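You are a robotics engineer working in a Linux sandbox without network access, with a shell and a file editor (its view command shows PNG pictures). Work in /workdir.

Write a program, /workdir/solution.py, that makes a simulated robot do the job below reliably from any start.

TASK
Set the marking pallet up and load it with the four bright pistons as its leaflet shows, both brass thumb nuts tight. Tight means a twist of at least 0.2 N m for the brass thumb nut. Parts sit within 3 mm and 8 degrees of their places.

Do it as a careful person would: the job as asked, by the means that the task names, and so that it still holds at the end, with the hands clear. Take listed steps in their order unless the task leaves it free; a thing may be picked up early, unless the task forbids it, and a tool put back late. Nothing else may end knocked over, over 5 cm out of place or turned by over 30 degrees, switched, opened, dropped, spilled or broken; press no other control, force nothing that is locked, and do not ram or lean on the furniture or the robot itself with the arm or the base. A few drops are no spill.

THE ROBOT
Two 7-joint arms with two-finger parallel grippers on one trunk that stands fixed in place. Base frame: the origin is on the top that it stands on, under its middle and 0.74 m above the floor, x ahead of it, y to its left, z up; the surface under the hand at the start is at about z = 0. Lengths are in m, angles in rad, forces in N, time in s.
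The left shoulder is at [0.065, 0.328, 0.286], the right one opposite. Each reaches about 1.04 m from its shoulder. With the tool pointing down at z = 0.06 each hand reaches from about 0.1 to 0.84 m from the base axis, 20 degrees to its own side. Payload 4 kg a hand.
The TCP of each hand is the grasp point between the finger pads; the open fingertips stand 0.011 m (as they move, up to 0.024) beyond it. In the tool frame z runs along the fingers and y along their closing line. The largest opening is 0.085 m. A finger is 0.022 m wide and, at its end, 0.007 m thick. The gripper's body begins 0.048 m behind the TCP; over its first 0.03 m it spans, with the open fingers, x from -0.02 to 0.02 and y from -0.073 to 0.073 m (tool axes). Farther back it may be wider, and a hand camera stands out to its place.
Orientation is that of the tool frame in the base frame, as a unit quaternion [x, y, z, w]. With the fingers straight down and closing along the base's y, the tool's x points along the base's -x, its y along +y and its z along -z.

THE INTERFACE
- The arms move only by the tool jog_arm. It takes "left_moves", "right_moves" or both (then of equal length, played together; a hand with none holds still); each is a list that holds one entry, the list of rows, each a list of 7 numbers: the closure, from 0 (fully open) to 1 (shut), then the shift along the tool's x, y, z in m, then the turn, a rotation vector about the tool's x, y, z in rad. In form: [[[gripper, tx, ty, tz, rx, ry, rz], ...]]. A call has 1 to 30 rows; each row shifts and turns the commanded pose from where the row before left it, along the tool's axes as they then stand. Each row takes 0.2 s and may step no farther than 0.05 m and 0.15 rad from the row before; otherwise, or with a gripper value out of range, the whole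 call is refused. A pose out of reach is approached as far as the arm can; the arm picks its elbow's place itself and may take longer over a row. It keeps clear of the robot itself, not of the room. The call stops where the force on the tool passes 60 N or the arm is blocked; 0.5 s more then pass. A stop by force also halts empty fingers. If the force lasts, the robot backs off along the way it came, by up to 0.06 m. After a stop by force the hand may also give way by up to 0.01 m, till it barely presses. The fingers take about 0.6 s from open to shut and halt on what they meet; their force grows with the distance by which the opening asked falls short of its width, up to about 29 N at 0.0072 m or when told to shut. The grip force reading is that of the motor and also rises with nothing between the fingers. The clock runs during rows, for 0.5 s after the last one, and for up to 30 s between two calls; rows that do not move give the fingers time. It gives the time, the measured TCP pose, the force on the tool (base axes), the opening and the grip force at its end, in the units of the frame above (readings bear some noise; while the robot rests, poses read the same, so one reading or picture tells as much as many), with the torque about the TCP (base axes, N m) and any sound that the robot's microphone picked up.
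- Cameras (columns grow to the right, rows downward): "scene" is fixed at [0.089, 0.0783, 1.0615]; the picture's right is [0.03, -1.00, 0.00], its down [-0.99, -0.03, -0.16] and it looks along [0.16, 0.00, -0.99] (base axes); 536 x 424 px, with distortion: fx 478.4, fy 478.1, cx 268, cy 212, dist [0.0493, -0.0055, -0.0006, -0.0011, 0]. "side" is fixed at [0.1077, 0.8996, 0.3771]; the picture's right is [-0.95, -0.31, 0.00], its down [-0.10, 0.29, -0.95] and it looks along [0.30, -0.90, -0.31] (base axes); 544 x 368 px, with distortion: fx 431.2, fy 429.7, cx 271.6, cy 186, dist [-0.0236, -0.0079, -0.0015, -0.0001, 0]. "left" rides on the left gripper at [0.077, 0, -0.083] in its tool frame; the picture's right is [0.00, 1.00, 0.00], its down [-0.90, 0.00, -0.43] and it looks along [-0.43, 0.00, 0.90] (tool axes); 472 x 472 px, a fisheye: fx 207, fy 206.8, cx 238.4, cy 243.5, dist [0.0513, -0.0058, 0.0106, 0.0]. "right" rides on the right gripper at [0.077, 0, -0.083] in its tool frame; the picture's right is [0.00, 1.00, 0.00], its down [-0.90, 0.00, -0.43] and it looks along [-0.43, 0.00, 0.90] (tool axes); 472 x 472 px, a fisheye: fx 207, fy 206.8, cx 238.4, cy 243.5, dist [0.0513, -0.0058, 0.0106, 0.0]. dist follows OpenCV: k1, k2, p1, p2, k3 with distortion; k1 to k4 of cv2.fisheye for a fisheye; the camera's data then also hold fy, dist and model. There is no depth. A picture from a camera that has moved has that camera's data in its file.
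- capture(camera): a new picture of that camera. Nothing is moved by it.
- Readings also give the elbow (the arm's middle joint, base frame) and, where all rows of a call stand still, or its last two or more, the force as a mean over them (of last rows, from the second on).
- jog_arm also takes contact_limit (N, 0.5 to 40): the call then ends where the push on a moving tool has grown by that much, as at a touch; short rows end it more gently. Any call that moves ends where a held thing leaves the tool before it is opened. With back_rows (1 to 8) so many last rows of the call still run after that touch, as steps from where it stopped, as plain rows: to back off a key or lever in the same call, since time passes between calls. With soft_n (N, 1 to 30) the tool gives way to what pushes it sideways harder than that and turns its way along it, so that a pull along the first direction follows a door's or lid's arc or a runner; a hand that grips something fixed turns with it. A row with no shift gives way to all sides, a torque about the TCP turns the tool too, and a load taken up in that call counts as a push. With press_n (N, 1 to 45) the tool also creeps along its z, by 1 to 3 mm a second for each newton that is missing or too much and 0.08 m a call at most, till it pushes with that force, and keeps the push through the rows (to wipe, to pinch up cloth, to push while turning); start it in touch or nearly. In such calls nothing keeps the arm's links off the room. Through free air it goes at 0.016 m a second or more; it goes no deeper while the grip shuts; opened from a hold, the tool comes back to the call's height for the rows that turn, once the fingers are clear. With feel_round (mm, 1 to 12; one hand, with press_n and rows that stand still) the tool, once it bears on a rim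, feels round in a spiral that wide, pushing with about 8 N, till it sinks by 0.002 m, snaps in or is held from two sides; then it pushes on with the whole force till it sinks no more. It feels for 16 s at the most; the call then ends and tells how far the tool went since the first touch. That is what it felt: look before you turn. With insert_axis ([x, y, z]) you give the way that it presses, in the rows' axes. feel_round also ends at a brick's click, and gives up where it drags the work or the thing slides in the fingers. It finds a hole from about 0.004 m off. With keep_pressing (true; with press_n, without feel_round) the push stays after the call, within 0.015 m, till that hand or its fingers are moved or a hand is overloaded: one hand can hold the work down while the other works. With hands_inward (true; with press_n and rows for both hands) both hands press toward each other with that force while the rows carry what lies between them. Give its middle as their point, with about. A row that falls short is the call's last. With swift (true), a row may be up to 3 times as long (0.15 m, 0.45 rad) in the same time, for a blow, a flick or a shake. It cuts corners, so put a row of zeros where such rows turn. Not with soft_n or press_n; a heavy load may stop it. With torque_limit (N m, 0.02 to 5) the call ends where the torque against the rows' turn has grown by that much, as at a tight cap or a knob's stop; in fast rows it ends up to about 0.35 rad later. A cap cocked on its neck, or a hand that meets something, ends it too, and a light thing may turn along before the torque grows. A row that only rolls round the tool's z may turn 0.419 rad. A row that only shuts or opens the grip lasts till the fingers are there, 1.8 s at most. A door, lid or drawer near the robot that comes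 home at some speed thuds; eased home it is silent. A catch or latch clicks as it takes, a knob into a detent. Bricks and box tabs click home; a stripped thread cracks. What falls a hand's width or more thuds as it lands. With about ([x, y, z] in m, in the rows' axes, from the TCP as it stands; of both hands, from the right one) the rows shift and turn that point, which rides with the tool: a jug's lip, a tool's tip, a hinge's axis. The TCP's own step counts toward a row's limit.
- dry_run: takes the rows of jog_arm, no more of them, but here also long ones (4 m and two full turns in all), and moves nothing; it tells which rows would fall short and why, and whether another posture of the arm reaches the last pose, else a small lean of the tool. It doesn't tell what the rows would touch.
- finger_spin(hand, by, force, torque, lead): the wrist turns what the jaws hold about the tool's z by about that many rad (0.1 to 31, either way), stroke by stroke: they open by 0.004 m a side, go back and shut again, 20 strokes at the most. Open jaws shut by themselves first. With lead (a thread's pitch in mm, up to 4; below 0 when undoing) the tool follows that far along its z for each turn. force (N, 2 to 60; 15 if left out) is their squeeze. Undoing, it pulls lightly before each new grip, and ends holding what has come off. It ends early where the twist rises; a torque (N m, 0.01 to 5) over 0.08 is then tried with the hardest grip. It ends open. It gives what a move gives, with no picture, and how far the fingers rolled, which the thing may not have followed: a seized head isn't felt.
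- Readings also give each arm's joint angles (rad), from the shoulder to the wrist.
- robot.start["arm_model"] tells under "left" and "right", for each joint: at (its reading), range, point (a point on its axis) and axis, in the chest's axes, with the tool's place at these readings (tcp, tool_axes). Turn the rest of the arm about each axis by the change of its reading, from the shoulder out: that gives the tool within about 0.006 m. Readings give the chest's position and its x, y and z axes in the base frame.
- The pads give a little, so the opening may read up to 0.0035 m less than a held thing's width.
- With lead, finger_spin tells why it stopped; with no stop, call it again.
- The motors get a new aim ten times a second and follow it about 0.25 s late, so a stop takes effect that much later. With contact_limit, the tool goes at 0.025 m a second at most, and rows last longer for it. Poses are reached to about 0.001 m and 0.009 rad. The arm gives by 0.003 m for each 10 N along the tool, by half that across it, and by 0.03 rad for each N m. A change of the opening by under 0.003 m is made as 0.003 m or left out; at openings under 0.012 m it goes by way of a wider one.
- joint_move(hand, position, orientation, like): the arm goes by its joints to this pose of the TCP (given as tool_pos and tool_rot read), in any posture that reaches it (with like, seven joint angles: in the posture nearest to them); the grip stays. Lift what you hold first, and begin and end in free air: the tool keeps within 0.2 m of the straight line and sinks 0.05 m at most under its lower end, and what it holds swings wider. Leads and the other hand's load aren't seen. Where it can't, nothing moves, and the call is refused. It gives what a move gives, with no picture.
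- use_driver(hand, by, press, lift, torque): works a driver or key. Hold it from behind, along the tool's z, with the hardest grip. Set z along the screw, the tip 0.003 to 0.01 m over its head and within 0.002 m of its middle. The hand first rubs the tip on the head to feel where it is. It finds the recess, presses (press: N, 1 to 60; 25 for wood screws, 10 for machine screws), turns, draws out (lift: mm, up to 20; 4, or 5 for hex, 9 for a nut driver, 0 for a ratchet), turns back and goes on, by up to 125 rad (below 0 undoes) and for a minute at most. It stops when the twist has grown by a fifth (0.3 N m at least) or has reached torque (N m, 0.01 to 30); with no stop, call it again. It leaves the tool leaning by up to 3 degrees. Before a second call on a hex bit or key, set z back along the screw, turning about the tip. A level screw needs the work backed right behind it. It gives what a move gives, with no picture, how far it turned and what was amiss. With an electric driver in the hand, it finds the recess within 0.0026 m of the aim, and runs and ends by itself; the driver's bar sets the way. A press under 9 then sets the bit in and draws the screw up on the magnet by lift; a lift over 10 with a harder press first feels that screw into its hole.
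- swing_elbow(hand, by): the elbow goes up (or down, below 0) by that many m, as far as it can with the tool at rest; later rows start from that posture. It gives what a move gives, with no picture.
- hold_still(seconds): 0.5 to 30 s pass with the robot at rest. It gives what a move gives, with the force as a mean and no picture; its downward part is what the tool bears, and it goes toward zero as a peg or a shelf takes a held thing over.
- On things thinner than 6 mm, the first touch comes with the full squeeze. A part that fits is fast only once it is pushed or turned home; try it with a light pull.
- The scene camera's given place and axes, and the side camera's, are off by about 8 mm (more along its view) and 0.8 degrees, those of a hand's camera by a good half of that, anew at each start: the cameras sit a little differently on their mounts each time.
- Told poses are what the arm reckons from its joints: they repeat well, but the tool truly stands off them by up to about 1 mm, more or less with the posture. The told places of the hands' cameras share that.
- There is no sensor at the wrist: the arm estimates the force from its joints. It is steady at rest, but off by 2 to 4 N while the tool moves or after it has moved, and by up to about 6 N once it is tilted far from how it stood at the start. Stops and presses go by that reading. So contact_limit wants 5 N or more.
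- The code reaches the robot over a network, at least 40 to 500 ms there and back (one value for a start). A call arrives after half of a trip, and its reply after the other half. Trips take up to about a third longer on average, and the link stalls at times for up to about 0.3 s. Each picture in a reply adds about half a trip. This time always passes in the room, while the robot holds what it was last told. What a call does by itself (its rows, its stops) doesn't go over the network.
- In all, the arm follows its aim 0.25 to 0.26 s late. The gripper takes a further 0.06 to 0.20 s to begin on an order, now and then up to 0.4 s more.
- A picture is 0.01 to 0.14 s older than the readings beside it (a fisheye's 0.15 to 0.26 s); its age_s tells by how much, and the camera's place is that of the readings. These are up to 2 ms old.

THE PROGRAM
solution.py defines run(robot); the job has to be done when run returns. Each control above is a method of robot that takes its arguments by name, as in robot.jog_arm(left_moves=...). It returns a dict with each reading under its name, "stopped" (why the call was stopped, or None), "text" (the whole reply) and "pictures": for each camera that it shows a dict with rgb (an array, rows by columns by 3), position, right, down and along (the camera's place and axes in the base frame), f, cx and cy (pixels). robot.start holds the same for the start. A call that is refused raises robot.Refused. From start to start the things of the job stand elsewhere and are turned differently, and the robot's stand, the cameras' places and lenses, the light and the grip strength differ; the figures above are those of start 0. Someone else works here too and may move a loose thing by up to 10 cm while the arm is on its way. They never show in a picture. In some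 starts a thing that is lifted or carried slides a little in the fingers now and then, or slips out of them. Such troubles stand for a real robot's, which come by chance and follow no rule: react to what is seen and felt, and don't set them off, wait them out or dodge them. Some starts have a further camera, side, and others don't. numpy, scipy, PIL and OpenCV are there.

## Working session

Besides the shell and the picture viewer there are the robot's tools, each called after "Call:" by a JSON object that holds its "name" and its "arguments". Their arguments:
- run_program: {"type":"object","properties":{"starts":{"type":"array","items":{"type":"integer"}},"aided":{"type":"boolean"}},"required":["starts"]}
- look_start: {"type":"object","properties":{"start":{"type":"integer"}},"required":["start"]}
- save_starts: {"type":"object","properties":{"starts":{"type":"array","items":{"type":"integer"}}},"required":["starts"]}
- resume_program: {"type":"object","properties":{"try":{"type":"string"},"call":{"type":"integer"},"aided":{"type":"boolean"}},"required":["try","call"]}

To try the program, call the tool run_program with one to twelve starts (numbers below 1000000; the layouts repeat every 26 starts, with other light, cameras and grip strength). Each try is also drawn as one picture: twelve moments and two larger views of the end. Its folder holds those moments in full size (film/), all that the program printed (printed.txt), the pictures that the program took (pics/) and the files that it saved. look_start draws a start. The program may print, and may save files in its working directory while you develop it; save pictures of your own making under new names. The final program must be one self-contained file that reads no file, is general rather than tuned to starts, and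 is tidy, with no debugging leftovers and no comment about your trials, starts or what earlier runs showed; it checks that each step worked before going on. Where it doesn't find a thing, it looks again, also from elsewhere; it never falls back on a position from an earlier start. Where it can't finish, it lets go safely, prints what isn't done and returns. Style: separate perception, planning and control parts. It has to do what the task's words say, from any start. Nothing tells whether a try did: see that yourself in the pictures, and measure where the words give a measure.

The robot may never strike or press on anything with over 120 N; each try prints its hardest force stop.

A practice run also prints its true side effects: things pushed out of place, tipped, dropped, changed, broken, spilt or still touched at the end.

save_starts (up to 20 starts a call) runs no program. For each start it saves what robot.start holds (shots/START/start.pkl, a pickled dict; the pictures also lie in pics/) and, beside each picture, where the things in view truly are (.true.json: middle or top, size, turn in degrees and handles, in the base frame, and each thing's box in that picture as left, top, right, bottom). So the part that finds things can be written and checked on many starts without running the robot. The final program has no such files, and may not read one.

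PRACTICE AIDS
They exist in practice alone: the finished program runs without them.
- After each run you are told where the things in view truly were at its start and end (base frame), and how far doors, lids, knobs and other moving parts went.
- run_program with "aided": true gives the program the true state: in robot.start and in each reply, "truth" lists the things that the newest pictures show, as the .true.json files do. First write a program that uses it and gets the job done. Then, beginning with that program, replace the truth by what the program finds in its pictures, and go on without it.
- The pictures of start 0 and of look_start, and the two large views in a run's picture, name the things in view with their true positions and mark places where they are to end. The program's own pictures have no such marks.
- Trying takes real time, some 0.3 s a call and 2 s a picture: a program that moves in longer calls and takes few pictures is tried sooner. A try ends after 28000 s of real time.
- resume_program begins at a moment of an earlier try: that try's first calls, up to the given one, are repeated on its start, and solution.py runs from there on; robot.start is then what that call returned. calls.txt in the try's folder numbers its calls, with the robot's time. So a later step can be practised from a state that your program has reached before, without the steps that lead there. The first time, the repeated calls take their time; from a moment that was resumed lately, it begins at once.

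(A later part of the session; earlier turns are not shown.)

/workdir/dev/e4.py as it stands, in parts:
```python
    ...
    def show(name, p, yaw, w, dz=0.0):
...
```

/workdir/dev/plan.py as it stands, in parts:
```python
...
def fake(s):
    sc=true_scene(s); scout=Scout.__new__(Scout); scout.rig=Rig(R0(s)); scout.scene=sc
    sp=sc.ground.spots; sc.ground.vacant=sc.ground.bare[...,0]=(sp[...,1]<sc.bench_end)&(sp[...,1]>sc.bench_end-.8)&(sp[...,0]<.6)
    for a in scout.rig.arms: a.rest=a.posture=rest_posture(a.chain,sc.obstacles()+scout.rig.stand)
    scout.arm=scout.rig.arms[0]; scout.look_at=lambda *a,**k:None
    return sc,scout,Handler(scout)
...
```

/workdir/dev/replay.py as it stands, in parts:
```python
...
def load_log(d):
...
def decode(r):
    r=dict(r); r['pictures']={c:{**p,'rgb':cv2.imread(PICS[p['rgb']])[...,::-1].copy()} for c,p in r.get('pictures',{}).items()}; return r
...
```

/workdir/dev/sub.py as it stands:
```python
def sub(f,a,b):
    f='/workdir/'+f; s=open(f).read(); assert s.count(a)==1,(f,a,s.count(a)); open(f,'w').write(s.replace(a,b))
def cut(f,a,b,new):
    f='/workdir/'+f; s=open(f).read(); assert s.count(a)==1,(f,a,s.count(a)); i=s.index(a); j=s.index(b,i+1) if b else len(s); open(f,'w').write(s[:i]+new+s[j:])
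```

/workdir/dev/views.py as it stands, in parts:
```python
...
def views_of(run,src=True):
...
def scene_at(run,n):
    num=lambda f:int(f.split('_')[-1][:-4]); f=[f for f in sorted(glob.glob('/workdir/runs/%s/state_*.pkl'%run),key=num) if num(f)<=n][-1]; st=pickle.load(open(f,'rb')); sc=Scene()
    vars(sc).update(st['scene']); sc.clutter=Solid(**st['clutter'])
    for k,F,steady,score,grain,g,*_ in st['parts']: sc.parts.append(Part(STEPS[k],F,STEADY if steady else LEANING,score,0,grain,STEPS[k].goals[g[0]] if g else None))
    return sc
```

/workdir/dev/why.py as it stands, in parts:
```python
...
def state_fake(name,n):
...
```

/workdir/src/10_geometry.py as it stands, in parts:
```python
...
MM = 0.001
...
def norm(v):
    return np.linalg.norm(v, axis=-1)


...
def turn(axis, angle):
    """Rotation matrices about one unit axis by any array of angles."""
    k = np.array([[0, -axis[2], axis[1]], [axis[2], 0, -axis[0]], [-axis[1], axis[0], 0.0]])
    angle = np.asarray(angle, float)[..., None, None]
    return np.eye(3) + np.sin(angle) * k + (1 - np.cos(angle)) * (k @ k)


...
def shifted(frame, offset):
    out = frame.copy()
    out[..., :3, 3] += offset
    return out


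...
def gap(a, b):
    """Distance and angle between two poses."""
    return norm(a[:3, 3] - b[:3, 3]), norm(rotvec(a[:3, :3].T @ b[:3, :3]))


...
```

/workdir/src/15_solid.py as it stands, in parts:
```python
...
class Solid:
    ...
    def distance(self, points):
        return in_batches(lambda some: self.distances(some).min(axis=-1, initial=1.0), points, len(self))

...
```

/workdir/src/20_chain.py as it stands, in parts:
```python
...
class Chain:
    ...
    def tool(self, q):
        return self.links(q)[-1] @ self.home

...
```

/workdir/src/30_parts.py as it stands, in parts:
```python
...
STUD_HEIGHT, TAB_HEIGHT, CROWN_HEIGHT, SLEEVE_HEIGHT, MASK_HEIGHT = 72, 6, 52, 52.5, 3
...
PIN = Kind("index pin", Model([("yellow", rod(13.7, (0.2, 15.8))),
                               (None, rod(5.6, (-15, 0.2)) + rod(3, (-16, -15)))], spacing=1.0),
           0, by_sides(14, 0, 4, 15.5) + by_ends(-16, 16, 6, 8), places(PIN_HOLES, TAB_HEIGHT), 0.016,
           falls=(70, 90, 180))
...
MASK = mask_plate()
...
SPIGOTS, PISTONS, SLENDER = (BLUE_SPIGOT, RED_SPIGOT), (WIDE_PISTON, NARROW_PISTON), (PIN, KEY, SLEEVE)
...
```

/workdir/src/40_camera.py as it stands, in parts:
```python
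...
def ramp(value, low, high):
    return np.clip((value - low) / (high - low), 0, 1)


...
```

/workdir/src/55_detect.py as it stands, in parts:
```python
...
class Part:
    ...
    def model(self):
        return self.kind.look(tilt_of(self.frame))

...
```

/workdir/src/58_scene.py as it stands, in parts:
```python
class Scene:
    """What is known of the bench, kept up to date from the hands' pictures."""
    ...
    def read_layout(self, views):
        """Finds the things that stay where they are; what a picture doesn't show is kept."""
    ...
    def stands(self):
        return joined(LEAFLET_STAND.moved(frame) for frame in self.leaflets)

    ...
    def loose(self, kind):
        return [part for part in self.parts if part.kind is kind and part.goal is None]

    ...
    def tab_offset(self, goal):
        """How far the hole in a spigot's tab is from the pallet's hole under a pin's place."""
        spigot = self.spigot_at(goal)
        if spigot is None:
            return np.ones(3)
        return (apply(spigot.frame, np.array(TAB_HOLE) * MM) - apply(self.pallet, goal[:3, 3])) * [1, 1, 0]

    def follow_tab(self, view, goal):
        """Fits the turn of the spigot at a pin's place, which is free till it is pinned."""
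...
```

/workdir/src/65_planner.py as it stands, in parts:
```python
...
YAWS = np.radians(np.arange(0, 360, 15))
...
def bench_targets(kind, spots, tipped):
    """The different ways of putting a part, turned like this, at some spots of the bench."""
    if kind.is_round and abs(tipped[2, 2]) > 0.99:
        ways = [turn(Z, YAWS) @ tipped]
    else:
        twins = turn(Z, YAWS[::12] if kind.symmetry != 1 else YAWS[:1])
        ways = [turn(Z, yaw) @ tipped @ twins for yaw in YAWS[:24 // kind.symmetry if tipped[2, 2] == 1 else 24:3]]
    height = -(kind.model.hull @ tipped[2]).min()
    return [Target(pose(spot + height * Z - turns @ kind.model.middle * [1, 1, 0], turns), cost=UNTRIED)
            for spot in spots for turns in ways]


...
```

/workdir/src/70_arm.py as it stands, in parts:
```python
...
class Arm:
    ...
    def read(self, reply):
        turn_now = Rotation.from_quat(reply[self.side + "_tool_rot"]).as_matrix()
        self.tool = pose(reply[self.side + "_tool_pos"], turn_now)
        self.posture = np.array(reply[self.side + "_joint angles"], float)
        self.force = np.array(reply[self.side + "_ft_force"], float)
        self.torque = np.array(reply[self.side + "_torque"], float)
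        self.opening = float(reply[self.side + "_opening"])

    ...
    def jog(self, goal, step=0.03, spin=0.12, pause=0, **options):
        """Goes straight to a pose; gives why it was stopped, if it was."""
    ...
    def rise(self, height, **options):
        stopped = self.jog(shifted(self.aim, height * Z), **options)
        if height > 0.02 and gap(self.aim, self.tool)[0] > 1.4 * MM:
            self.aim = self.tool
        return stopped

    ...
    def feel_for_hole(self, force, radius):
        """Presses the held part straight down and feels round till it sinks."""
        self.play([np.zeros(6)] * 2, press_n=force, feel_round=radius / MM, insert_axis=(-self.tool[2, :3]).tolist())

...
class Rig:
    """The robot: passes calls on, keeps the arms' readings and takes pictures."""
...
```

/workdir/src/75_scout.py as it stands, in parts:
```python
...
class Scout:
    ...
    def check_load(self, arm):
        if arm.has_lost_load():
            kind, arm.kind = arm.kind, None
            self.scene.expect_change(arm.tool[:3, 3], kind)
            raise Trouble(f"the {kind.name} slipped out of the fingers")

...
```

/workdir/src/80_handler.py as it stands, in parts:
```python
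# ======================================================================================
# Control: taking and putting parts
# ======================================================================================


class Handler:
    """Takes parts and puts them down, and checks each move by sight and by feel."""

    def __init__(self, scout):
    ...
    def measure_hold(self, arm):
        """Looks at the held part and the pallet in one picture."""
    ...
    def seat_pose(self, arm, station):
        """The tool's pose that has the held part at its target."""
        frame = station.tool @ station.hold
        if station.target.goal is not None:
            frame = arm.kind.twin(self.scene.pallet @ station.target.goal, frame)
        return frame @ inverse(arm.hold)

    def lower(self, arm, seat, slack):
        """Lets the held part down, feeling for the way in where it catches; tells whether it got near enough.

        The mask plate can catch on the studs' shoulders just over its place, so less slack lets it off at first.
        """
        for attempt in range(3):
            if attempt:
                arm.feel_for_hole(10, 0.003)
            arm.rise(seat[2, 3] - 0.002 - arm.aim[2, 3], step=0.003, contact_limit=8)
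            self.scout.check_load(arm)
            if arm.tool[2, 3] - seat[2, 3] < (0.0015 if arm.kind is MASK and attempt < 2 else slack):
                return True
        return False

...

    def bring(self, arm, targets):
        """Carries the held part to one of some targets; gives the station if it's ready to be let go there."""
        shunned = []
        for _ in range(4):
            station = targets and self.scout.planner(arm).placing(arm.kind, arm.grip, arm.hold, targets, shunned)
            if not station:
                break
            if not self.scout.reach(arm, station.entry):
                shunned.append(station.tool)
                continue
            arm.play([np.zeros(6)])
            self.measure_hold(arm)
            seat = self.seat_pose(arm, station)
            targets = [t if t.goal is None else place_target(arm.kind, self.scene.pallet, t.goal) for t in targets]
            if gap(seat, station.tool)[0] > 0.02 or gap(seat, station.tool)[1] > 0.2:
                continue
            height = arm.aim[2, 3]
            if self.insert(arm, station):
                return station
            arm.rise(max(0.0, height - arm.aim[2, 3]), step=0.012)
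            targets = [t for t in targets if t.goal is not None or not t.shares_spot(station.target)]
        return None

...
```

```bash
cd /workdir; cat dev/cover.py dev/why.py dev/sub.py; grep -c . tmp/o1 tmp/o2; grep FAIL tmp/o1 tmp/o2; tail -3 tmp/o1 | cut -c1-400
```

```text
"""python3 dev/cover.py kindindex tilt n seed [wall]: plans the recovery of fallen parts in random places"""
import sys; ARGS=sys.argv[1:]; sys.argv=sys.argv[:1]
exec(open('/workdir/dev/plan.py').read())
def setup(s,k):
    sc,scout,h=fake(s)
    for kk in STEPS[:STEPS.index(k)]:
        for g in kk.goals:
            L=sc.loose(kk)
            if L: sc.parts.remove(L[0])
            sc.parts.append(Part(kk,sc.pallet@g,STEADY,1,goal=g))
    scout.arm=min(scout.rig.arms,key=lambda a:-a.chain.shoulder[1]*sc.middle()[1])
    return sc,scout,h
def throw(sc,scout,p,tilt,rng,wall):
    k=p.kind; home=p.middle*[1,1,0]; obs=sc.obstacles(p)[1:]+scout.rig.stand
    while 1:
        R=turn(Z,rng.uniform(0,6.3))@turn(X,np.radians(tilt))@turn(Z,rng.uniform(0,6.3) if k.is_round or k in SPIGOTS else 0)
        c=home+unit(sc.pallet[:3,3]*[1,1,0]-home)*rng.uniform(0,.08)+rng.normal(0,.05,3)*[1,1,0]
        if c[0]<0 or c[1]>sc.bench_end-.02: continue
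        for lev in (0,PALLET_TOP,KIT_TOP):
            F=pose(c+(lev-(k.model.hull@R[2]).min())*Z,R); pts=lambda F:apply(F,np.vstack([k.model.hull,k.model.creases[0][::4]]))
            if obs.distance(pts(F)+.0005*Z).min()>0 and (lev==0 or obs.distance(apply(F,k.model.solid.centre[0])*[1,1,0]+(lev-.002)*Z)<0): break
        else: continue
        if wall:
            way=unit(np.cross(R[:,2],Z))*rng.choice([-1,1]) if tilt%180 else turn(Z,rng.uniform(0,6.3))@X
            for i in range(80):
                if obs.distance(pts(shifted(F,way*.002))+.0005*Z).min()<=0: break
                F=shifted(F,way*.002)
            else: continue
            if lev and obs.distance(F[:3,3]*[1,1,0]+(lev-.002)*Z)>0: continue
        p.frame=F; return lev
def recover(sc,scout,h,p):
    k=p.kind; out=[]
    for _ in range(5):
        t=time.time()
        try: arm,st,T=h.choose(p)
        except Trouble as e: return out+['FAIL(%.0fs)'%(time.time()-t)]
        scout.arm=arm; d=scout.planner(arm,p).placing(k,st.grip,st.hold,T); arm.posture=d.entry; p.frame=d.tool@d.hold
        tl=round(np.degrees(tilt_of(p.frame)))
        out.append('%s%.1f/g%d/p%.0f/l%.0f>%s/l%.0f(%.0fs)'%(arm.side[0],st.cost,k.grips.index(st.grip),180-np.degrees(tilt_of(st.hold)),180-np.degrees(tilt_of(st.tool)),'GOAL' if d.target.goal is not None else tl,180-np.degrees(tilt_of(d.tool)),time.time()-t))
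        if d.target.goal is not None: return out
        if tl==TIPPING:
            R=swing(p.frame[:3,2],unit(unit(p.frame[:3,2]*[1,1,0])*.23+Z))@p.frame[:3,:3]; p.frame=pose(p.frame[:3,3]*[1,1,0]-(k.model.hull@R[2]).min()*Z,R)
    return out+['LOOP']
if __name__=='__main__' and ARGS:
    k=STEPS[int(ARGS[0])]; tilt=float(ARGS[1]); wall=len(ARGS)>4
    for i in range(int(ARGS[2])):
        rng=np.random.default_rng(int(ARGS[3])*100+i); s=int(rng.integers(26)); sc,scout,h=setup(s,k); p=sc.loose(k)[rng.integers(len(sc.loose(k)))]
        lev=throw(sc,scout,p,tilt,rng,wall); txt='%d L%d %s t%.0f (%.0f %.0f) lev%.0f'%(int(ARGS[3])*100+i,s,k.name,tilt,*p.frame[:2,3]*1e3,lev*1e3)
        print(txt,*recover(sc,scout,h,p),flush=True)
"""state_fake(run, n) -> sc, scout, h from a saved state, for offline planning"""
import sys; ARGV=sys.argv[1:]; sys.argv=sys.argv[:1]
exec(open('/workdir/dev/cover.py').read())
def state_fake(name,n):
    f=[f for f in sorted(glob.glob('/workdir/runs/%s/state_*.pkl'%name),key=lambda f:int(f.split('_')[-1][:-4])) if int(f.split('_')[-1][:-4])<=n][-1]; st=pickle.load(open(f,'rb')); sc=Scene()
    vars(sc).update(st['scene']); sc.clutter=Solid(**st['clutter']); vars(sc.ground).update(st['ground']); sc.ground.filled=sc.ground.filled.astype(int)
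    for k,F,steady,score,grain,g,*_ in st['parts']: sc.parts.append(Part(STEPS[k],F,STEADY if steady else LEANING,score,0,grain,STEPS[k].goals[g[0]] if g else None))
    scout=Scout.__new__(Scout); R=R0(0); R.start={**R.start,**st['start']}; scout.rig=Rig(R); scout.scene=sc; scout.look_at=lambda *a,**k:None
    for a in scout.rig.arms:
        vars(a).update(st['arms'][a.side]); a.posture=a.rest
        if a.side==st['arm']: scout.arm=a
    return sc,scout,Handler(scout)
def explain(sc,scout,h,p):
    G=reachable_grasps(p); k=p.kind; out={}
    for arm in scout.rig.arms:
      pl=scout.planner(arm,p)
      for gs in G:
        for g in gs:
            spins,skews,_=approaches(p,g.grip); tools=p.frame@skews@spins@g.tool; ok=tilt_of(tools)>LEVELLEST
            room=pl.space.hand_room(tools,hand_balls(g.grip.width+PLAY,0))
            c,_=pl.stations(g.grip.width,tools,tools@pose(-HOVER*Z),shifted(tools,.03*Z))
            key=(arm.side[0],k.grips.index(g.grip)); old=out.get(key,(-1,np.inf)); out[key]=(max(old[0],room[ok].max(initial=-1)),min(old[1],c.min()))
    print('  ',' '.join('%s%d:room %.1f cost %.1f |'%(*k,v[0]*1e3,v[1]) for k,v in out.items()))
    print('   spots',[(s*1e3).round()[:2] for s in spare_spots(sc,p,[a.chain for a in scout.rig.arms],scout.rig.stand)],'targets',len(h.place_targets(p)))
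def sub(f,a,b):
    f='/workdir/'+f; s=open(f).read(); assert s.count(a)==1,(f,a,s.count(a)); open(f,'w').write(s.replace(a,b))
def cut(f,a,b,new):
    f='/workdir/'+f; s=open(f).read(); assert s.count(a)==1,(f,a,s.count(a)); i=s.index(a); j=s.index(b,i+1) if b else len(s); open(f,'w').write(s[:i]+new+s[j:])
tmp/o1:6
tmp/o2:12
tmp/o1:4 blu:l0.7/p0 blu:l0.9/p0 red:l6.8/p50(4s) red:l2.5/p22 ind:FAIL ind:l0.8/p0 ind:l1.4/p8(4s) ind:l1.2/p8 ind:none wid:l0.5/p8 wid:l0.8/p8 nar:l2.7/p30(5s) nar:l0.5/p8 key:l0.7/p0 spa:l0.4/p0 spa:l0.3/p0 mas:l0.5/p0 thu:l0.6/p0 thu:l0.6/p0 87s
3 blu:l0.6/p0 blu:l0.6/p0 red:l0.7/p0 red:l0.7/p0 ind:l4.9/p30(10s) ind:l0.5/p0 ind:l0.8/p0 ind:l1.2/p8(5s) wid:l0.3/p8 wid:l2.8/p30(6s) nar:l0.9/p15 nar:l2.5/p30(4s) key:l0.2/p0 spa:l0.5/p8 spa:l0.4/p8 mas:l0.7/p8 thu:l1.2/p0 thu:l0.8/p0 39s
4 blu:l0.7/p0 blu:l0.9/p0 red:l6.8/p50(4s) red:l2.5/p22 ind:FAIL ind:l0.8/p0 ind:l1.4/p8(4s) ind:l1.2/p8 ind:none wid:l0.5/p8 wid:l0.8/p8 nar:l2.7/p30(5s) nar:l0.5/p8 key:l0.7/p0 spa:l0.4/p0 spa:l0.3/p0 mas:l0.5/p0 thu:l0.6/p0 thu:l0.6/p0 87s
5 blu:l3.4/p22(5s) blu:l4.3/p8g1(6s) red:l2.1/p15 red:l1.1/p0 ind:l0.8/p0 ind:l0.7/p0 ind:l1.7/p8(7s) ind:l4.0/p40(6s) wid:l1.5/p15 wid:l0.7/p15 nar:l0.7/p8 nar:l0.5/p8 key:l0.7/p0 spa:l0.5/p8 spa:l0.5/p8 mas:l0.6/p0 thu:l0.8/p0 thu:l1.1/p0 39s
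```

```bash
cd /workdir; cat > tmp/e.py <<'EOF'
exec(open('dev/sub.py').read())
cut('src/80_handler.py','    def lower(self, arm, seat, slack):','    def bring(self, arm, targets):','''    def descend(self, arm, seat):
        """Lets the held part straight down till it bears; gives how far over its seat that is."""
        arm.rise(seat[2, 3] - 0.002 - arm.aim[2, 3], step=0.003, contact_limit=8)
        self.scout.check_load(arm)
        return arm.tool[2, 3] - seat[2, 3]

    def lower(self, arm, seat):
        """Lets the held part down, feeling for the way in where it catches; tells whether it got near enough.

        The mask plate can catch on the studs' shoulders just over its place, so less slack lets it off at first.
        """
        arm.jog(shifted(seat, (arm.kind.entry - arm.kind.proud + 0.002) * Z))
        for attempt in range(3):
            if attempt:
                arm.feel_for_hole(10, 0.003)
            slack = 0.0025 if arm.kind in PISTONS else 0.0015 if arm.kind is MASK and attempt < 2 else 0.005
            if self.descend(arm, seat) < slack:
                return True
        return False

    def peck(self, arm, seat, rim, spots):
        """Lets the held pin down at one spot after another till its tip is past a rim; tells whether it is."""
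        while (height := arm.tool[2, 3] - seat[2, 3]) > rim - 0.003:
            if not len(spots):
                return False
            arm.jog(shifted(seat, spots[0] + min(height + 0.002, rim + 0.007) * Z), step=0.003)
            self.descend(arm, seat)
            spots = spots[1:][norm((spots[1:] - (arm.tool - seat)[:3, 3])[:, :2]) > PECK_SPACING]
        return True

    def thread_pin(self, arm, seat, goal):
        """Finds the hole in the tab, then swings the tab till the pin finds the pallet's hole too.

        Feeling round under load would swing the pin between the pads, so it is lifted between tries.
        """
        offset, along = self.scene.tab_offset(goal), self.scene.pallet[:3, 0]
        offset = offset * (norm(offset) > 0.8 * MM)
        if not self.peck(arm, seat, PIN.entry, offset + PECKS):
            return False
        over_hole = (arm.aim - seat)[:3, 3] * [1, 1, 0] - offset
        return (self.peck(arm, seat, PIN.entry - TAB_HEIGHT * MM, over_hole + np.outer(SWINGS, along))
                and (arm.tool[2, 3] - seat[2, 3] < 0.003 or self.descend(arm, seat) < 0.005))

    def insert(self, arm, station):
        """Lines the held part up over its target by sight and lets it down; tells whether it got there."""
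        kind, goal = arm.kind, station.target.goal
        entry = 0.0 if goal is None else kind.entry
        seat = self.seat_pose(arm, station)
        arm.jog(shifted(seat, (arm.aim[2, 3] - seat[2, 3]) * Z))
        arm.jog(shifted(seat, (entry + 0.007) * Z), step=0.005, pause=1, contact_limit=12)
        view = self.measure_hold(arm)
        seat = self.seat_pose(arm, station)
        if gap(arm.tool, shifted(seat, (entry + 0.007) * Z))[0] > 0.012:
            return False
        if goal is None:
            return self.descend(arm, shifted(seat, -0.004 * Z)) < 0.012
        if kind is PIN:
            self.scene.follow_tab(view, goal)
            return self.thread_pin(arm, seat, goal)
        return self.lower(arm, shifted(seat, kind.proud * Z))

''')
sub('src/80_handler.py','''# ======================================================================================


class Handler:''','''# ======================================================================================

PECK_SPACING = 0.0018
PECKS = np.array([turn(Z, yaw) @ X * radius * MM for radius in (0, 1.6, 2.1, 2.6) for yaw in YAWS * 5])
SWINGS = np.array([0, 1, -1, 2, -2, 3, -3, 4, -4]) * MM


class Handler:''')
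EOF
python3 tmp/e.py; cat dev/plan.py
```

```text
"""python3 dev/plan.py s1 s2 ...: plans the whole job on the true scene"""
exec(open('/workdir/dev/kin.py').read())
class R0:
    def __init__(s,n): s.start=start(n)
def fake(s):
    sc=true_scene(s); scout=Scout.__new__(Scout); scout.rig=Rig(R0(s)); scout.scene=sc
    sp=sc.ground.spots; sc.ground.vacant=sc.ground.bare[...,0]=(sp[...,1]<sc.bench_end)&(sp[...,1]>sc.bench_end-.8)&(sp[...,0]<.6)
    for a in scout.rig.arms: a.rest=a.posture=rest_posture(a.chain,sc.obstacles()+scout.rig.stand)
    scout.arm=scout.rig.arms[0]; scout.look_at=lambda *a,**k:None
    return sc,scout,Handler(scout)
def plan_job(s):
    sc,scout,h=fake(s); out=[]; t0=time.time()
    for _ in range(30):
        k=sc.next_kind()
        if not k: break
        if not sc.loose(k): out.append(k.name[:3]+':none'); sc.parts.append(Part(k,sc.pallet@sc.open_goals(k)[0],STEADY,1,goal=sc.open_goals(k)[0])); continue
        p=sc.loose(k)[0]; t=time.time()
        try: arm,st,T=h.choose(p)
        except Trouble as e: out.append(k.name[:3]+':FAIL'); p.goal=sc.open_goals(k)[0]; p.frame=sc.pallet@p.goal; continue
        scout.arm=arm; d=scout.planner(arm,p).placing(k,st.grip,st.hold,T); arm.posture=d.entry
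        p.frame=d.tool@d.hold; p.goal=d.target.goal
        out.append('%s:%s%.1f/p%.0f%s%s%s'%(k.name[:3],arm.side[0],st.cost,180-np.degrees(tilt_of(st.hold)),'g%d'%k.grips.index(st.grip)*int(st.grip is not k.grips[0]),'' if p.goal is not None else '>'+show(p.frame),'(%.0fs)'%(time.time()-t) if time.time()-t>4 else ''))
    print(s,' '.join(out),'%.0fs'%(time.time()-t0),flush=True)
if __name__=='__main__' and len(sys.argv)>1:
    for s in sys.argv[1:]: plan_job(int(s))
```

```bash
cd /workdir; cat > tmp/e.py <<'EOF'
exec(open('dev/sub.py').read())
cut('src/80_handler.py','    def peck(self, arm, seat, rim, spots):','    def insert(self, arm, station):','''    def peck(self, arm, seat, rim, offset, axes):
        """Lets the held pin down at the likeliest spot still untried, till its tip is past a rim.

        The rim's height and the offset round which the spots lie, along some axes, count from the seat.
        """
        spots = np.array(list(itertools.product(np.linspace(-4, 4, 21) * MM, repeat=len(axes)))) @ axes
        odds, height = np.exp(-0.5 * (norm(spots) / 0.0015) ** 2), arm.tool[2, 3] - seat[2, 3]
        for _ in range(4 * len(axes) + 1):
            if height > rim - 0.003:
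                hover = min(height + 0.002, rim + 0.007)
                arm.jog(shifted(seat, offset + spots[np.argmax(odds)] + hover * Z), step=0.003)
                height = self.descend(arm, seat)
                odds *= ramp(norm((offset + spots - (arm.tool - seat)[:3, 3])[:, :2]), 0.001, 0.003)
        return height <= rim - 0.003

    def thread_pin(self, arm, seat, goal):
        """Finds the hole in the tab, then swings the tab till the pin finds the pallet's hole too.

        Feeling round under load would swing the pin between the pads, so it is lifted between tries.
        """
        offset = self.scene.tab_offset(goal)
        offset *= norm(offset) > 0.8 * MM
        if not self.peck(arm, seat, PIN.entry, offset, [X, Y]):
            return False
        over_hole = (arm.aim - seat)[:3, 3] * [1, 1, 0] - offset
        return (self.peck(arm, seat, PIN.entry - TAB_HEIGHT * MM, over_hole, [self.scene.pallet[:3, 0]])
                and (arm.tool[2, 3] - seat[2, 3] < 0.003 or self.descend(arm, seat) < 0.005))

''')
cut('src/80_handler.py','''
PECK_SPACING = 0.0018''','''

class Handler:''','')
sub('src/65_planner.py','''    """The different ways of putting a part, turned like this, at some spots of the bench."""''','''    """The different ways of putting a part, turned like this, at some spots of the bench.

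    A lying pin is let go just over the bench, for it lies too low for leaning fingers.
    """''')
sub('src/65_planner.py','''    height = -(kind.model.hull @ tipped[2]).min()
''','''    height = -(kind.model.hull @ tipped[2]).min() + 0.006 * (kind is PIN and abs(tipped[2, 2]) < 0.1)
''')
EOF
python3 tmp/e.py; head -12 src/80_handler.py; pkill -f dev/plan.py; cat tmp/o1 tmp/o2 | cut -c1-330; cat dev/kin.py
```

```text
# ======================================================================================
# Control: taking and putting parts
# ======================================================================================


class Handler:
    """Takes parts and puts them down, and checks each move by sight and by feel."""

    def __init__(self, scout):
        self.scout, self.rig, self.scene = scout, scout.rig, scout.scene
        self.shunned = []

0 blu:l4.3/p30(4s) blu:l1.1/p8 red:l0.7/p0 red:l0.9/p8 ind:l1.8/p22(5s) ind:l1.1/p8 ind:l0.8/p0 ind:l0.6/p0 wid:l0.8/p8 wid:l0.4/p8 nar:l0.5/p8 nar:l0.4/p8 key:l0.3/p0 spa:l0.4/p0 spa:l0.3/p0 mas:l1.4/p8 thu:l0.6/p0 thu:l0.6/p0 28s
1 blu:l0.8/p0 blu:l0.9/p0 red:l0.8/p8 red:l5.9/p22g1(7s) ind:l3.0/p30 ind:l0.6/p0 ind:l0.9/p8 ind:l2.3/p22 wid:l1.1/p8 wid:l0.4/p8 nar:l0.5/p8 nar:l1.1/p15 key:l0.5/p0 spa:l0.4/p0 spa:l0.3/p0 mas:l0.4/p0 thu:l0.7/p0 thu:l0.6/p0 26s
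2 blu:l0.6/p0 blu:l0.9/p8 red:l0.8/p0 red:l1.2/p0 ind:l0.7/p0 ind:l0.6/p0 ind:l0.6/p0 ind:l1.7/p15(10s) wid:l3.6/p30(10s) wid:l0.6/p8 nar:l3.0/p30(9s) nar:l1.9/p22(5s) key:l0.3/p0 spa:l0.4/p0 spa:l0.6/p8 mas:l0.5/p0 thu:l0.8/p0 thu:l1.2/p8(5s) 51s
3 blu:l0.6/p0 blu:l0.6/p0 red:l0.7/p0 red:l0.7/p0 ind:l4.9/p30(10s) ind:l0.5/p0 ind:l0.8/p0 ind:l1.2/p8(5s) wid:l0.3/p8 wid:l2.8/p30(6s) nar:l0.9/p15 nar:l2.5/p30(4s) key:l0.2/p0 spa:l0.5/p8 spa:l0.4/p8 mas:l0.7/p8 thu:l1.2/p0 thu:l0.8/p0 39s
4 blu:l0.7/p0 blu:l0.9/p0 red:l6.8/p50(4s) red:l2.5/p22 ind:FAIL ind:l0.8/p0 ind:l1.4/p8(4s) ind:l1.2/p8 ind:none wid:l0.5/p8 wid:l0.8/p8 nar:l2.7/p30(5s) nar:l0.5/p8 key:l0.7/p0 spa:l0.4/p0 spa:l0.3/p0 mas:l0.5/p0 thu:l0.6/p0 thu:l0.6/p0 87s
5 blu:l3.4/p22(5s) blu:l4.3/p8g1(6s) red:l2.1/p15 red:l1.1/p0 ind:l0.8/p0 ind:l0.7/p0 ind:l1.7/p8(7s) ind:l4.0/p40(6s) wid:l1.5/p15 wid:l0.7/p15 nar:l0.7/p8 nar:l0.5/p8 key:l0.7/p0 spa:l0.5/p8 spa:l0.5/p8 mas:l0.6/p0 thu:l0.8/p0 thu:l1.1/p0 39s
6 blu:l2.0/p15 blu:l3.1/p8 red:l2.1/p0 red:l4.8/p15g1(6s) ind:l0.7/p0 ind:l0.7/p0 ind:l1.7/p15(6s) ind:l2.7/p22(9s) wid:l2.3/p30 wid:l1.2/p15 nar:l4.3/p30(8s) nar:l3.6/p30(4s) key:l5.3/p40(5s) spa:l0.4/p0 spa:l1.0/p15 mas:l1.2/p8 thu:l0.7/p0 thu:l1.6/p8(4s) 62s
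7 blu:l3.2/p22 blu:l1.0/p8 red:l1.7/p8 red:l2.6/p0 ind:l0.7/p0 ind:l0.6/p0 ind:l0.6/p0 ind:l1.2/p8 wid:l2.0/p8 wid:l0.3/p8 nar:l0.3/p8 nar:l0.4/p8 key:l0.3/p0 spa:l0.5/p8 spa:l0.4/p8 mas:l0.5/p0 thu:l0.7/p0 thu:l0.6/p0 20s
13 blu:l1.7/p0 blu:l0.5/p0 red:l0.4/p0 red:l0.7/p0 ind:l0.7/p0 ind:l0.8/p8 ind:l0.5/p0 ind:l1.0/p8 wid:l2.3/p22(10s) wid:l2.3/p22(5s) nar:l3.5/p30(5s) nar:l0.8/p15 key:l0.8/p8 spa:l0.5/p8 spa:l0.4/p8 mas:l0.4/p0 thu:l1.2/p0 thu:l0.8/p0 41s
14 blu:l0.6/p0 blu:l0.5/p0 red:l3.7/p8 red:l2.6/p8 ind:l1.1/p8 ind:l1.3/p0 ind:l0.8/p0 ind:l0.7/p0 wid:l0.9/p15 wid:l0.6/p8 nar:l1.4/p22 nar:l3.2/p30(6s) key:l0.8/p8 spa:l0.5/p8 spa:l0.4/p0 mas:l0.4/p0 thu:l0.9/p0 thu:l0.7/p0 30s
15 blu:l4.9/p30(6s) blu:l0.9/p0 red:l1.3/p8 red:l4.3/p15(7s) ind:l1.1/p8(4s) ind:l0.7/p0 ind:l0.7/p0 ind:l1.4/p15 wid:l0.5/p8 wid:l1.2/p15(4s) nar:l0.7/p0 nar:l1.8/p30 key:l0.3/p0 spa:l0.3/p0 spa:l0.4/p8 mas:l0.4/p0 thu:l0.6/p0 thu:l0.8/p0 41s
16 blu:l3.7/p30(4s) blu:l1.0/p8 red:l1.3/p15 red:l0.8/p0 ind:l0.8/p0 ind:l3.0/p30(7s) ind:l1.5/p15(6s) ind:l1.7/p8(5s) wid:l1.7/p30 wid:l0.6/p8 nar:l0.4/p8 nar:l0.4/p8 key:l1.1/p8 spa:l0.3/p0 spa:l0.3/p0 mas:l0.5/p0 thu:l0.7/p0 thu:l0.7/p0 33s
17 blu:l1.8/p0 blu:l0.7/p0 red:l1.2/p15 red:l1.0/p8 ind:l0.8/p8 ind:l0.8/p0 ind:l1.8/p22 ind:l0.5/p0 wid:l0.4/p8 wid:l1.3/p8 nar:l0.3/p8 nar:l0.4/p8 key:l0.2/p0 spa:l0.4/p0 spa:l0.3/p0 mas:l0.5/p0 thu:l0.6/p0 thu:l0.6/p0 15s
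18 blu:l2.2/p0 blu:l0.7/p0 red:l1.1/p8 red:l2.0/p8 ind:l0.6/p0 ind:l3.9/p40(6s) ind:l0.8/p0 ind:l0.6/p0 wid:l0.5/p8 wid:l0.3/p8 nar:l0.3/p8 nar:l0.4/p8 key:l0.3/p0 spa:l0.4/p0 spa:l0.3/p0 mas:l0.5/p0 thu:l0.6/p0 thu:l0.6/p0 18s
19 blu:l1.1/p0 blu:l1.0/p8 red:l1.1/p8 red:l1.1/p0 ind:l6.9/p40 ind:l0.7/p0 ind:l2.8/p30(6s) ind:l2.1/p15 wid:l2.6/p30(4s) wid:l0.7/p8 nar:l1.2/p15 nar:l2.1/p30 key:l1.8/p15 spa:l0.4/p0 spa:l0.4/p0 mas:l0.4/p0 thu:l0.7/p0 thu:l0.7/p0 29s
20 blu:l2.3/p22 blu:l0.7/p8 red:l2.4/p0 red:l1.2/p8 ind:l1.3/p8 ind:l0.9/p0 ind:l1.5/p8 ind:l0.5/p0 wid:l0.3/p8 wid:l0.4/p8 nar:l2.2/p8 nar:l0.3/p8 key:l0.3/p0 spa:l0.4/p0 spa:l0.3/p0 mas:l0.6/p0 thu:l0.6/p0 thu:l0.6/p0 20s
21 blu:l2.3/p15 blu:l0.4/p0 red:l0.5/p0 red:l1.0/p8 ind:l2.4/p15(4s) ind:l0.5/p0 ind:l0.7/p0 ind:l1.8/p15(6s) wid:l2.4/p30 wid:l1.4/p15 nar:l2.6/p30(7s) nar:l0.5/p8 key:l1.9/p22 spa:l0.4/p0 spa:l0.4/p8 mas:l0.5/p0 thu:l0.7/p0 thu:l0.9/p0 35s
22 blu:l4.4/p30 blu:l0.7/p0 red:l1.7/p0 red:l0.7/p0 ind:l0.9/p0 ind:l0.7/p0 ind:l2.1/p22 ind:l0.8/p0 wid:l0.4/p8 wid:l0.3/p8 nar:l0.6/p8 nar:l0.4/p8 key:l0.2/p0 spa:l0.3/p0 spa:l0.3/p0 mas:l0.5/p0 thu:l0.6/p0 thu:l0.6/p0 19s
23 blu:l1.5/p15 blu:l3.6/p30 red:l1.3/p15 red:l1.8/p8 ind:l0.7/p0 ind:l0.8/p8 ind:l1.6/p15 ind:l2.6/p30(5s) wid:l0.6/p8 wid:l0.3/p8 nar:l0.4/p8 nar:l0.4/p8 key:l0.3/p0 spa:l0.4/p0 spa:l0.3/p0 mas:l0.5/p0 thu:l0.6/p0 thu:l0.6/p0 21s
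24 blu:l0.6/p0 blu:l1.6/p15 red:l1.0/p0 red:l0.6/p0 ind:l0.9/p0 ind:l0.6/p0 ind:l0.5/p0 ind:l4.0/p30(4s) wid:l2.1/p30 wid:l1.2/p15 nar:l2.8/p30 nar:l1.0/p15 key:l0.6/p0 spa:l0.5/p8 spa:l0.4/p8 mas:l0.4/p0 thu:l1.2/p0 thu:l0.7/p0 26s
25 blu:l1.3/p8 blu:l2.0/p8 red:l1.1/p0 red:l1.2/p8 ind:l0.9/p0 ind:l1.0/p0 ind:l0.9/p8 ind:l6.5/p60 wid:l2.6/p30(8s) wid:l0.9/p15 nar:l2.1/p30 nar:l1.8/p15(5s) key:l1.2/p8 spa:l0.4/p0 spa:l1.0/p15 mas:l0.4/p0 thu:l0.8/p0 thu:l1.5/p8 37s
exec(open('/workdir/dev/lib.py').read())
LAY=pickle.load(open('/workdir/tmp/layouts.pkl','rb'))
def true_scene(s):
    sc=Scene(); vars(sc).update(LAY[s]); T=truth(s)
    P=[t for t in T if t['name']=='marking pallet'][0]; sc.pallet=flat_pose(*P['centre'][:2],PALLET_TOP,np.radians(P['yaw']))
    sl=sorted([t['centre'] for t in T if t['name']=='spacer sleeve'],key=lambda c:-c[1])[0]
    sc.kit=flat_pose(sl[0]-.076,sl[1]-.072,KIT_TOP,np.pi/2)
    dx=sl[0]+.11-sc.leaflets[0][0,3]
    for t in T:
        if t['name'] in NAMES:
            k=NAMES[t['name']]; R=turn(Z,np.radians(t['yaw']))@turn(X,np.radians(t['tilt'])); h=k.model.hull
            F=pose(np.array(t['centre'])-R@((h.min(0)+h.max(0))/2),R)
            if t['tilt']>5: F[2,3]-=min(0,apply(F,h)[:,2].min())
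            sc.parts.append(Part(k,F,STEADY,1))
    for k,(x,y),yaw in ((NUT,(-73,127),0),(NUT,(-15,127),0),(KEY,(58,101),np.pi/2)):
        sc.parts.append(Part(k,flat_pose(sc.kit[0,3]+y*MM,sc.kit[1,3]-x*MM,KIT_TOP,yaw),STEADY,1))
    return sc
STAND=stand_solid(CH.values())
def body_of(side,q): return arm_solid(CH[side],q)+(hand_solid(FULL_OPENING)+fittings()).moved(CH[side].tool(q))
```

```bash
cd /workdir; export OMP_NUM_THREADS=1 OPENBLAS_NUM_THREADS=1; (python3 dev/cover.py 2 180 4 1 > tmp/o1 2>&1 &) ; cat > tmp/a.py <<'EOF'
exec(open('/workdir/dev/why.py').read())
sc,scout,h=fake(4)
print([show(f) for f in sc.leaflets])
for p in sc.loose(PIN): print(show(p.frame), (sc.stands().distance(p.middle)*1e3).round(1))
for run in ('022_start4',):
    sc,scout,h=state_fake(run,290); print([show(f) for f in sc.leaflets]); 
    for p in sc.loose(PIN): print(show(p.frame))
EOF
python3 tmp/a.py; grep -n "PICK index" runs/022_start4/printed.txt; cat dev/resurvey.py dev/rs.py; sed -n 60,121p src/50_layout.py
```

```text
['(540.0 265.0 0.0) yaw -2.0 tilt 0.0', '(540.0 -405.0 0.0) yaw -2.0 tilt 0.0']
(523.9 468.0 8.0) yaw -122.0 tilt 70.0 27.6
(349.0 623.0 16.1) yaw -109.0 tilt 0.0 243.0
(177.0 520.0 16.1) yaw -73.0 tilt 0.0 370.1
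(290.0 642.0 16.1) yaw -129.0 tilt 0.0 302.2
['(544.0 267.4 0.0) yaw 0.0 tilt 0.0', '(542.3 -419.5 0.0) yaw -0.2 tilt 0.0']
(499.7 148.7 6.8) yaw 0.3 tilt 89.7
278:== PICK index pin (349.6 622.9 20.0) yaw -1.0 tilt 0.0 sc 1.08 gr 0.97 S left cost 0.7 pitch 0 goal 1.8s
313:== PICK index pin (291.2 642.5 16.0) yaw 0.2 tilt 0.0 sc 1.08 gr 0.74 S left cost 0.8 pitch 0 goal 1.8s
349:== PICK index pin (177.3 520.0 16.0) yaw -0.8 tilt 0.0 sc 1.06 gr 0.56 S left cost 1.5 pitch 15 goal 6.2s
383:== PICK index pin (524.5 468.3 7.8) yaw 88.1 tilt 70.0 sc 0.85 gr 0.82 S left cost 5.5 pitch 60 goal 1.3s
398:== PICK index pin (525.7 470.3 7.8) yaw 88.1 tilt 70.0 sc 0.68 gr 0.64 S left cost 10.4 pitch 50 goal 13.6s
405:== PICK index pin (544.6 480.6 6.9) yaw -90.7 tilt 90.0 sc 0.69 gr 0.96 S left cost 7.4 pitch 60 goal 0.8s
424:== PICK index pin (528.8 481.2 7.0) yaw 87.2 tilt 89.5 sc 0.84 gr 1.03 L left cost 24.6 pitch 90 STAGE 11.4s
478:== PICK index pin (499.7 148.7 6.8) yaw 0.3 tilt 89.7 sc 0.84 gr 0.86 L left cost 6.4 pitch 50 goal 1.0s
"""python3 dev/resurvey.py run...: feeds the survey's pictures of a run to the current perception"""
import sys; exec(open('/workdir/dev/views.py').read())
from tools_truth import truth
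for run_ in sys.argv[1:]:
    with contextlib.redirect_stdout(io.StringIO()):
        V=views_of(run_); d='/workdir/runs/'+run_
        n0=int(sorted(glob.glob(d+'/state_*.pkl'))[0][-7:-4]); old=scene_at(run_,n0)
        log=load_log(d); st=decode(log[0][2])
        class R: start=st
        rig=Rig(R); first=[rig.view(p) for p in st['pictures'].values()]
        sc=Scene(); t=time.process_time(); sc.read_layout(first); sc.pallet=old.pallet
        vs=[v for n,v in V.items() if n<=n0]
        sc.read_layout(first+vs[:5])
        for v in vs: sc.update(v)
    print(run_,len(vs),'views %.0f s'%(time.process_time()-t),'kit',show(sc.kit),'missing',[k.name for k in STEPS if sc.missing(k)],'leads',[(c,p.round(3)) for c,p in sc.leads])
    compare(sc.parts,truth(int(run_.split('start')[1])%26))
import re,sys
for f in ('tmp/r1','tmp/r2'):
  for l in open(f):
    m=re.search(r'sc ([\d.]+).*?err \[(.*?)\].*tilt (\S+)',l)
    if 'views' in l: print(l.strip()[:170])
    elif m:
        e=[abs(float(x)) for x in m.group(2).split()]
        if max(e[:2])>2.6 or e[2]>1.5 or float(m.group(1))<.72 or abs(float(m.group(3)))>8: print(l.rstrip()[:140])
    elif not re.search(r'(key|thumb nut) .*sc (0\.[89]|1\.)',l): print(l.rstrip()[:140])
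    """Looks for the pallet's coloured rings and its outline in one picture."""
    probes = [(signed_plan([view], "grey", PALLET_TOP), rectangle(0.095, 0.09, 0.06), 0.25),
              (signed_plan([view], "grey", PALLET_TOP), rectangle(0.118, 0.112, 0.06), -0.15)]
    for colour, seats in SEATS.items():
        rings = [circle(0.0155, np.array([x, y, 0]) * MM, Z, 1)[0][::2, :2] for x, y in seats]
        probes.append((plan_of([view], colour, PALLET_TOP)[0], np.vstack(rings), 0.5))
    _, frame = peak_of(*stamp(probes, np.radians(np.arange(0, 180, 4))), PALLET_TOP)
    return fit_board(PALLET, frame, [(view, view.blockers)], (10, 10, 8, 1, 1, 5))


def fit_board(model, frame, sights, spread):
    """Fits the pallet or the kit board both ways round; only the key's socket tells them apart."""
    twins = [frame, frame @ flat_pose(0, 0, 0, np.pi)]
    fits = [fit_edges(model, twin, sights, spread, (6, 4, 3, 2, 1.5)) for twin in twins]
    return max(fits, key=lambda fit: fit.support + 0.3 * fit_edges(
        Model(model.paints[1:2]), fit.frame, sights, (1, 1, 0, 0, 0, 0), (2,)).support)


def find_kit(views, pallet):
    plan = signed_plan(views, "paper", KIT_TOP)
    cells = np.stack(np.broadcast_arrays(GRID_X[:, None], GRID_Y, 0.01), axis=-1)
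    plan[PALLET.solid[:1].moved(pallet).distance(cells) < 0.005] = -1
    probes = [(plan, rectangle(0.088, 0.135, 0.04), 0.4), (plan, rectangle(0.04, 0.08, 0.06), 0.2),
              (plan, rectangle(0.108, 0.155, 0.04), -0.4)]
    score, frame = peak_of(*stamp(probes, np.radians(np.arange(0, 180, 3))), KIT_TOP)
    sights = [(view, view.blockers) for view in views if view.trust == 1]
    if score < 0.45:
        return None
    return fit_board(KIT, frame, sights, (8, 8, 0, 0, 0, 3)).frame if sights else frame


def find_leaflets(views):
    """The leaflets stand at the bench's far side, leaning back, and face the robot."""
    probes = []
    for up in (0.012, 0.08, 0.15, 0.22, 0.29):
        x, _, z = apply(LEAFLET_SLOPE, up * Z)
        plan = signed_plan(views, "paper", z)
        probes += [(plan, np.array([(x, -0.2), (x, 0.2)]), 0.05), (plan, np.array([(x, -0.222), (x, 0.222)]), -0.05)]
    across = np.linspace(-0.2, 0.2, 9)
    for up, weight in ((0.008, 0.2), (-0.012, -0.2), (0.304, 0.05), (0.325, -0.05)):
        x, _, z = apply(LEAFLET_SLOPE, up * Z)
        probes.append((signed_plan(views, "paper", z), np.stack(np.broadcast_arrays(x, across), -1), weight))
    score, yaws = stamp(probes, np.radians(np.arange(-24, 25, 2)))
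    score[GRID_X < 0.35] = 0
    sights, leaflets = [(view, view.blockers) for view in views if view.trust == 1], []
    while len(leaflets) < 2:
        match, frame = peak_of(score, yaws, 0.0)
        if match < 0.42:
            break
        if sights:
            frame = fit_edges(LEAFLET, frame, sights, (8, 8, 0, 0, 0, 2), (5, 3, 2)).frame
        leaflets.append(frame)
        score[:, np.abs(GRID_Y - frame[1, 3]) < 0.42] = 0
    return leaflets


def find_bench_end(views, beyond):
    """The y of the bench's left end: the longest line past a given y where the wood gives out."""
    wood, seen = plan_of(views, "wood", 0.0)
    step = (wood[:, :-4] - wood[:, 4:]) * (seen[:, :-4] & seen[:, 4:])
    score = ndimage.uniform_filter1d(step.sum(axis=0), 3) * (GRID_Y[2:-2] > beyond)
    return GRID_Y[2:-2][np.argmax(score)] if score.max() * CELL > 0.1 else None
```

```bash
cd /workdir; export OMP_NUM_THREADS=1 OPENBLAS_NUM_THREADS=1; cat > tmp/a.py <<'EOF'
import sys; exec(open('/workdir/dev/views.py').read())
run_='022_start4'
with contextlib.redirect_stdout(io.StringIO()):
    V=views_of(run_); d='/workdir/runs/'+run_
    n0=int(sorted(glob.glob(d+'/state_*.pkl'))[0][-7:-4]); old=scene_at(run_,n0)
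    log=load_log(d); st=decode(log[0][2])
    class R: start=st
    rig=Rig(R); first=[rig.view(p) for p in st['pictures'].values()]
    sc=Scene(); sc.read_layout(first); sc.pallet=old.pallet
    vs=[v for n,v in V.items() if n<=n0]
    sc.read_layout(first+vs[:5])
print([show(f) for f in sc.leaflets]); print(list(V))
EOF
python3 tmp/a.py; sed -n 383,440p runs/022_start4/printed.txt | cut -c1-190; cat tmp/o1
```

```text
['(540.6 261.7 0.0) yaw -0.0 tilt 0.0', '(539.9 -409.6 -0.0) yaw 0.1 tilt 0.0']
[5, 8, 11, 14, 17, 20, 23, 26, 30, 34, 38, 41, 45, 48, 52, 56, 60, 63, 69, 72, 77, 81, 84, 87, 90, 93, 97, 100, 103, 106, 111, 114, 119, 124, 127, 133, 136, 141, 146, 149, 155, 158, 165, 169, 172, 177, 180, 187, 191, 194, 200, 203, 210, 215, 218, 223, 226, 231, 235, 238, 245, 249, 252, 257, 260, 263, 269, 272, 276, 280, 283, 286, 289, 294, 297, 306, 310, 313, 316, 321, 324, 329, 333, 337, 340, 346, 349, 354, 358, 361, 366, 369, 374, 379, 383, 386, 390, 393, 396, 402, 405, 410, 414, 417, 422, 425, 432, 436, 439, 444, 447, 452, 456, 459, 464, 467, 472, 476, 479, 482, 485, 490, 493, 498, 502, 505, 510, 513, 518, 539, 542, 545, 550, 553, 558, 575]
== PICK index pin (524.5 468.3 7.8) yaw 88.1 tilt 70.0 sc 0.85 gr 0.82 S left cost 5.5 pitch 60 goal 1.3s
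  #233 l joint  [549.1 467.2 101. ] e F[-0.5  3.6 -2.2] op 22.3 t 611 
  #234 l jog_a  [549.2 467.1 101.1] e[-0.3 -0.3 -0.1] F[-0.5  3.6 -2.2] op 39.7 t 613 
  #235 capture
     focus index pin (524.6 468.5 7.8) yaw 87.9 tilt 70.0 sc 0.91 gr 0.94 S d [ 0.2 -0.   0.1] r [-0.  -0.1 -0. ]
  #236 l jog_a  [549.2 467.1 101.1] e[-0.4 -0.4 -0.1] F[-0.5  3.6 -2.2] op 39.7 t 616 
  #237 l jog_a {'contact_limit': 9} [537.1 468.2  33.4] e[-0.3  0.2  1.1] F[-1.1  2.2 -0.4] op 39.7 t 620 
  #238 capture
     focus index pin (525.7 470.3 7.8) yaw 88.1 tilt 70.0 sc 0.68 gr 0.64 S d [ 1.9 -0.4  1. ] r [-0.   0.1  0.1]
  #239 l jog_a {'contact_limit': 9} [538.7 469.4  32.4] e[ 0.2 -0.5  0.1] F[-0.6  1.8 -1.4] op 39.7 t 622 
  #240 l jog_a  [541.8 469.8  37.7] e[ 3.3 -0.1  5.4] F[2.6 2.4 5.9] op 0.0 t 623 
  #241 l jog_a  [541.8 469.9  37.8] e[ 3.3 -0.   5.5] F[ 1.5  2.8 -3. ] op 22.9 t 625 
  #242 l jog_a  [550.  467.2 101.7] e[ 0.4 -0.3  0.5] F[ 0.8  1.4 -2.3] op 22.9 t 627 
the fingers did not shut on the index pin
== STATE 242 index pin
== PICK index pin (525.7 470.3 7.8) yaw 88.1 tilt 70.0 sc 0.68 gr 0.64 S left cost 10.4 pitch 50 goal 13.6s
  #243 l joint  [562.7 469.1  98.5] e F[-0.2  3.   0.4] op 22.9 t 642 
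  #244 l jog_a  [563.  468.9  98.1] e[ 0.5 -0.2  0.8] F[-0.3  2.4  0.4] op 40.0 t 644 
  #245 capture
     focus index pin (544.6 480.6 6.9) yaw -90.7 tilt 90.0 sc 0.69 gr 0.96 S d [10.8 -7.2 17.2] r [   0.3 -176.1  -31.1]
the index pin is not where it was seen
== STATE 245 index pin
== PICK index pin (544.6 480.6 6.9) yaw -90.7 tilt 90.0 sc 0.69 gr 0.96 S left cost 7.4 pitch 60 goal 0.8s
  #246 l joint  [508.9 614.6 131.2] e F[-0.7  2.4 -2.2] op 40.0 t 655 
  #247 l joint  [491.3 481.5  90. ] e F[0.6 2.1 0.4] op 40.0 t 664 
  #248 l jog_a  [491.3 481.5  89.8] e[0.2 0.3 0.2] F[0.6 2.1 0.3] op 22.9 t 666 
  #249 capture
     focus index pin (544.6 480.2 6.9) yaw -92.5 tilt 90.0 sc 0.87 gr 0.95 S d [ 0.3  0.  -0. ] r [ 0.  -1.8 -0. ]
  #250 l jog_a  [491.3 482.2  89.8] e[ 0.1 -0.4  0.2] F[-0.3  1.4  0.4] op 22.9 t 668 
  #251 l jog_a {'contact_limit': 9} [526.2 481.1  28.6] e[ 0.   0.  -0.3] F[-2.1  1.6 -0.3] op 22.9 t 672 
  #252 capture
     - index pin (544.6 480.2 6.9) yaw -92.5 tilt 90.0 sc 0.87 gr 0.95 S
     focus index pin (544.6 480.2 6.9) yaw -92.5 tilt 90.0 sc 0.87 gr 0.95 S d [0. 0. 0.] r [0. 0. 0.]
  #253 l jog_a  [490.9 483.2  89. ] e[-0.3  0.6 -0.6] F[ 0.2  0.5 -0.8] op 22.9 t 675 
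the index pin is not where it was seen
== STATE 253 index pin
  #254 l joint  [461.6 564.  146.4] e F[ 0.3  1.9 -1.6] op 22.9 t 680 
  #255 l joint  [462.2 500.8 137. ] e F[-1.   1.5 -2.2] op 22.9 t 683 
  #256 l jog_a  [462.1 500.9 137.1] e[-0.1  0.3  0.1] F[-1.   1.4 -2.1] op 85.3 t 684 
  #257 capture
     + index pin (528.8 481.2 7.0) yaw 87.2 tilt 89.5 sc 0.84 gr 1.03 L
== PICK index pin (528.8 481.2 7.0) yaw 87.2 tilt 89.5 sc 0.84 gr 1.03 L left cost 24.6 pitch 90 STAGE 11.4s
  #258 l joint  [534.  481.  100.1] e F[-0.4  2.3  0.6] op 85.3 t 708 
  #259 l jog_a  [534.1 481.  100.3] e[-0.1  0.1  0.3] F[-1.   1.6  0. ] op 23.2 t 710 
  #260 capture
     focus index pin (528.8 481.0 7.0) yaw 87.1 tilt 89.8 sc 0.92 gr 0.95 L d [-0.2 -0.   0. ] r [ 0.3 -0.1  0. ]
  #261 l jog_a  [535.  481.1 100. ] e[ 0.3  0.5 -0. ] F[-1.6  1.4  0.5] op 23.2 t 713 
  #262 l jog_a {'contact_limit': 9} [534.9 480.4  29.6] e[-0.1 -0.2 -0.4] F[-0.9  1.6 -0.8] op 23.2 t 717 
  #263 capture
     focus index pin (528.6 481.0 7.9) yaw 87.2 tilt 92.5 sc 0.91 gr 0.65 L d [ 0.   0.9 -0.2] r [2.7 0.  0. ]
  #264 l jog_a {'contact_limit': 9} [535.9 480.9  30.5] e[ 0.1  0.3 -0.1] F[-0.4  2.4 -0.3] op 23.2 t 720 
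  #265 l jog_a  [535.7 480.7  30.1] e[-0.1  0.1 -0.5] F[-0.4  2.6 -0.6] op 13.6 t 722 
  #266 l jog_a  [535.4 480.1 149.5] e[-0.4 -0.5 -0.7] F[ 1.1  2.5 -2.9] op 13.6 t 724 
== PUT (500.0 148.0 6.8) yaw 0.6 tilt 90.0 cost 13.2
  #267 l joint  [500.2 141.9 150. ] e F[ 0.  -0.6 -2.8] op 13.6 t 728 
  #268 l jog_a  [500.1 142.1 149.7] e[ 0.1  0.4 -0.1] F[ 0.  -0.7 -2.9] op 13.6 t 729 
  #269 capture
     held sup 0.68 n 64 shift [-0.2  1.   0.5] rot [ 0.  -0.2  1. ]
```

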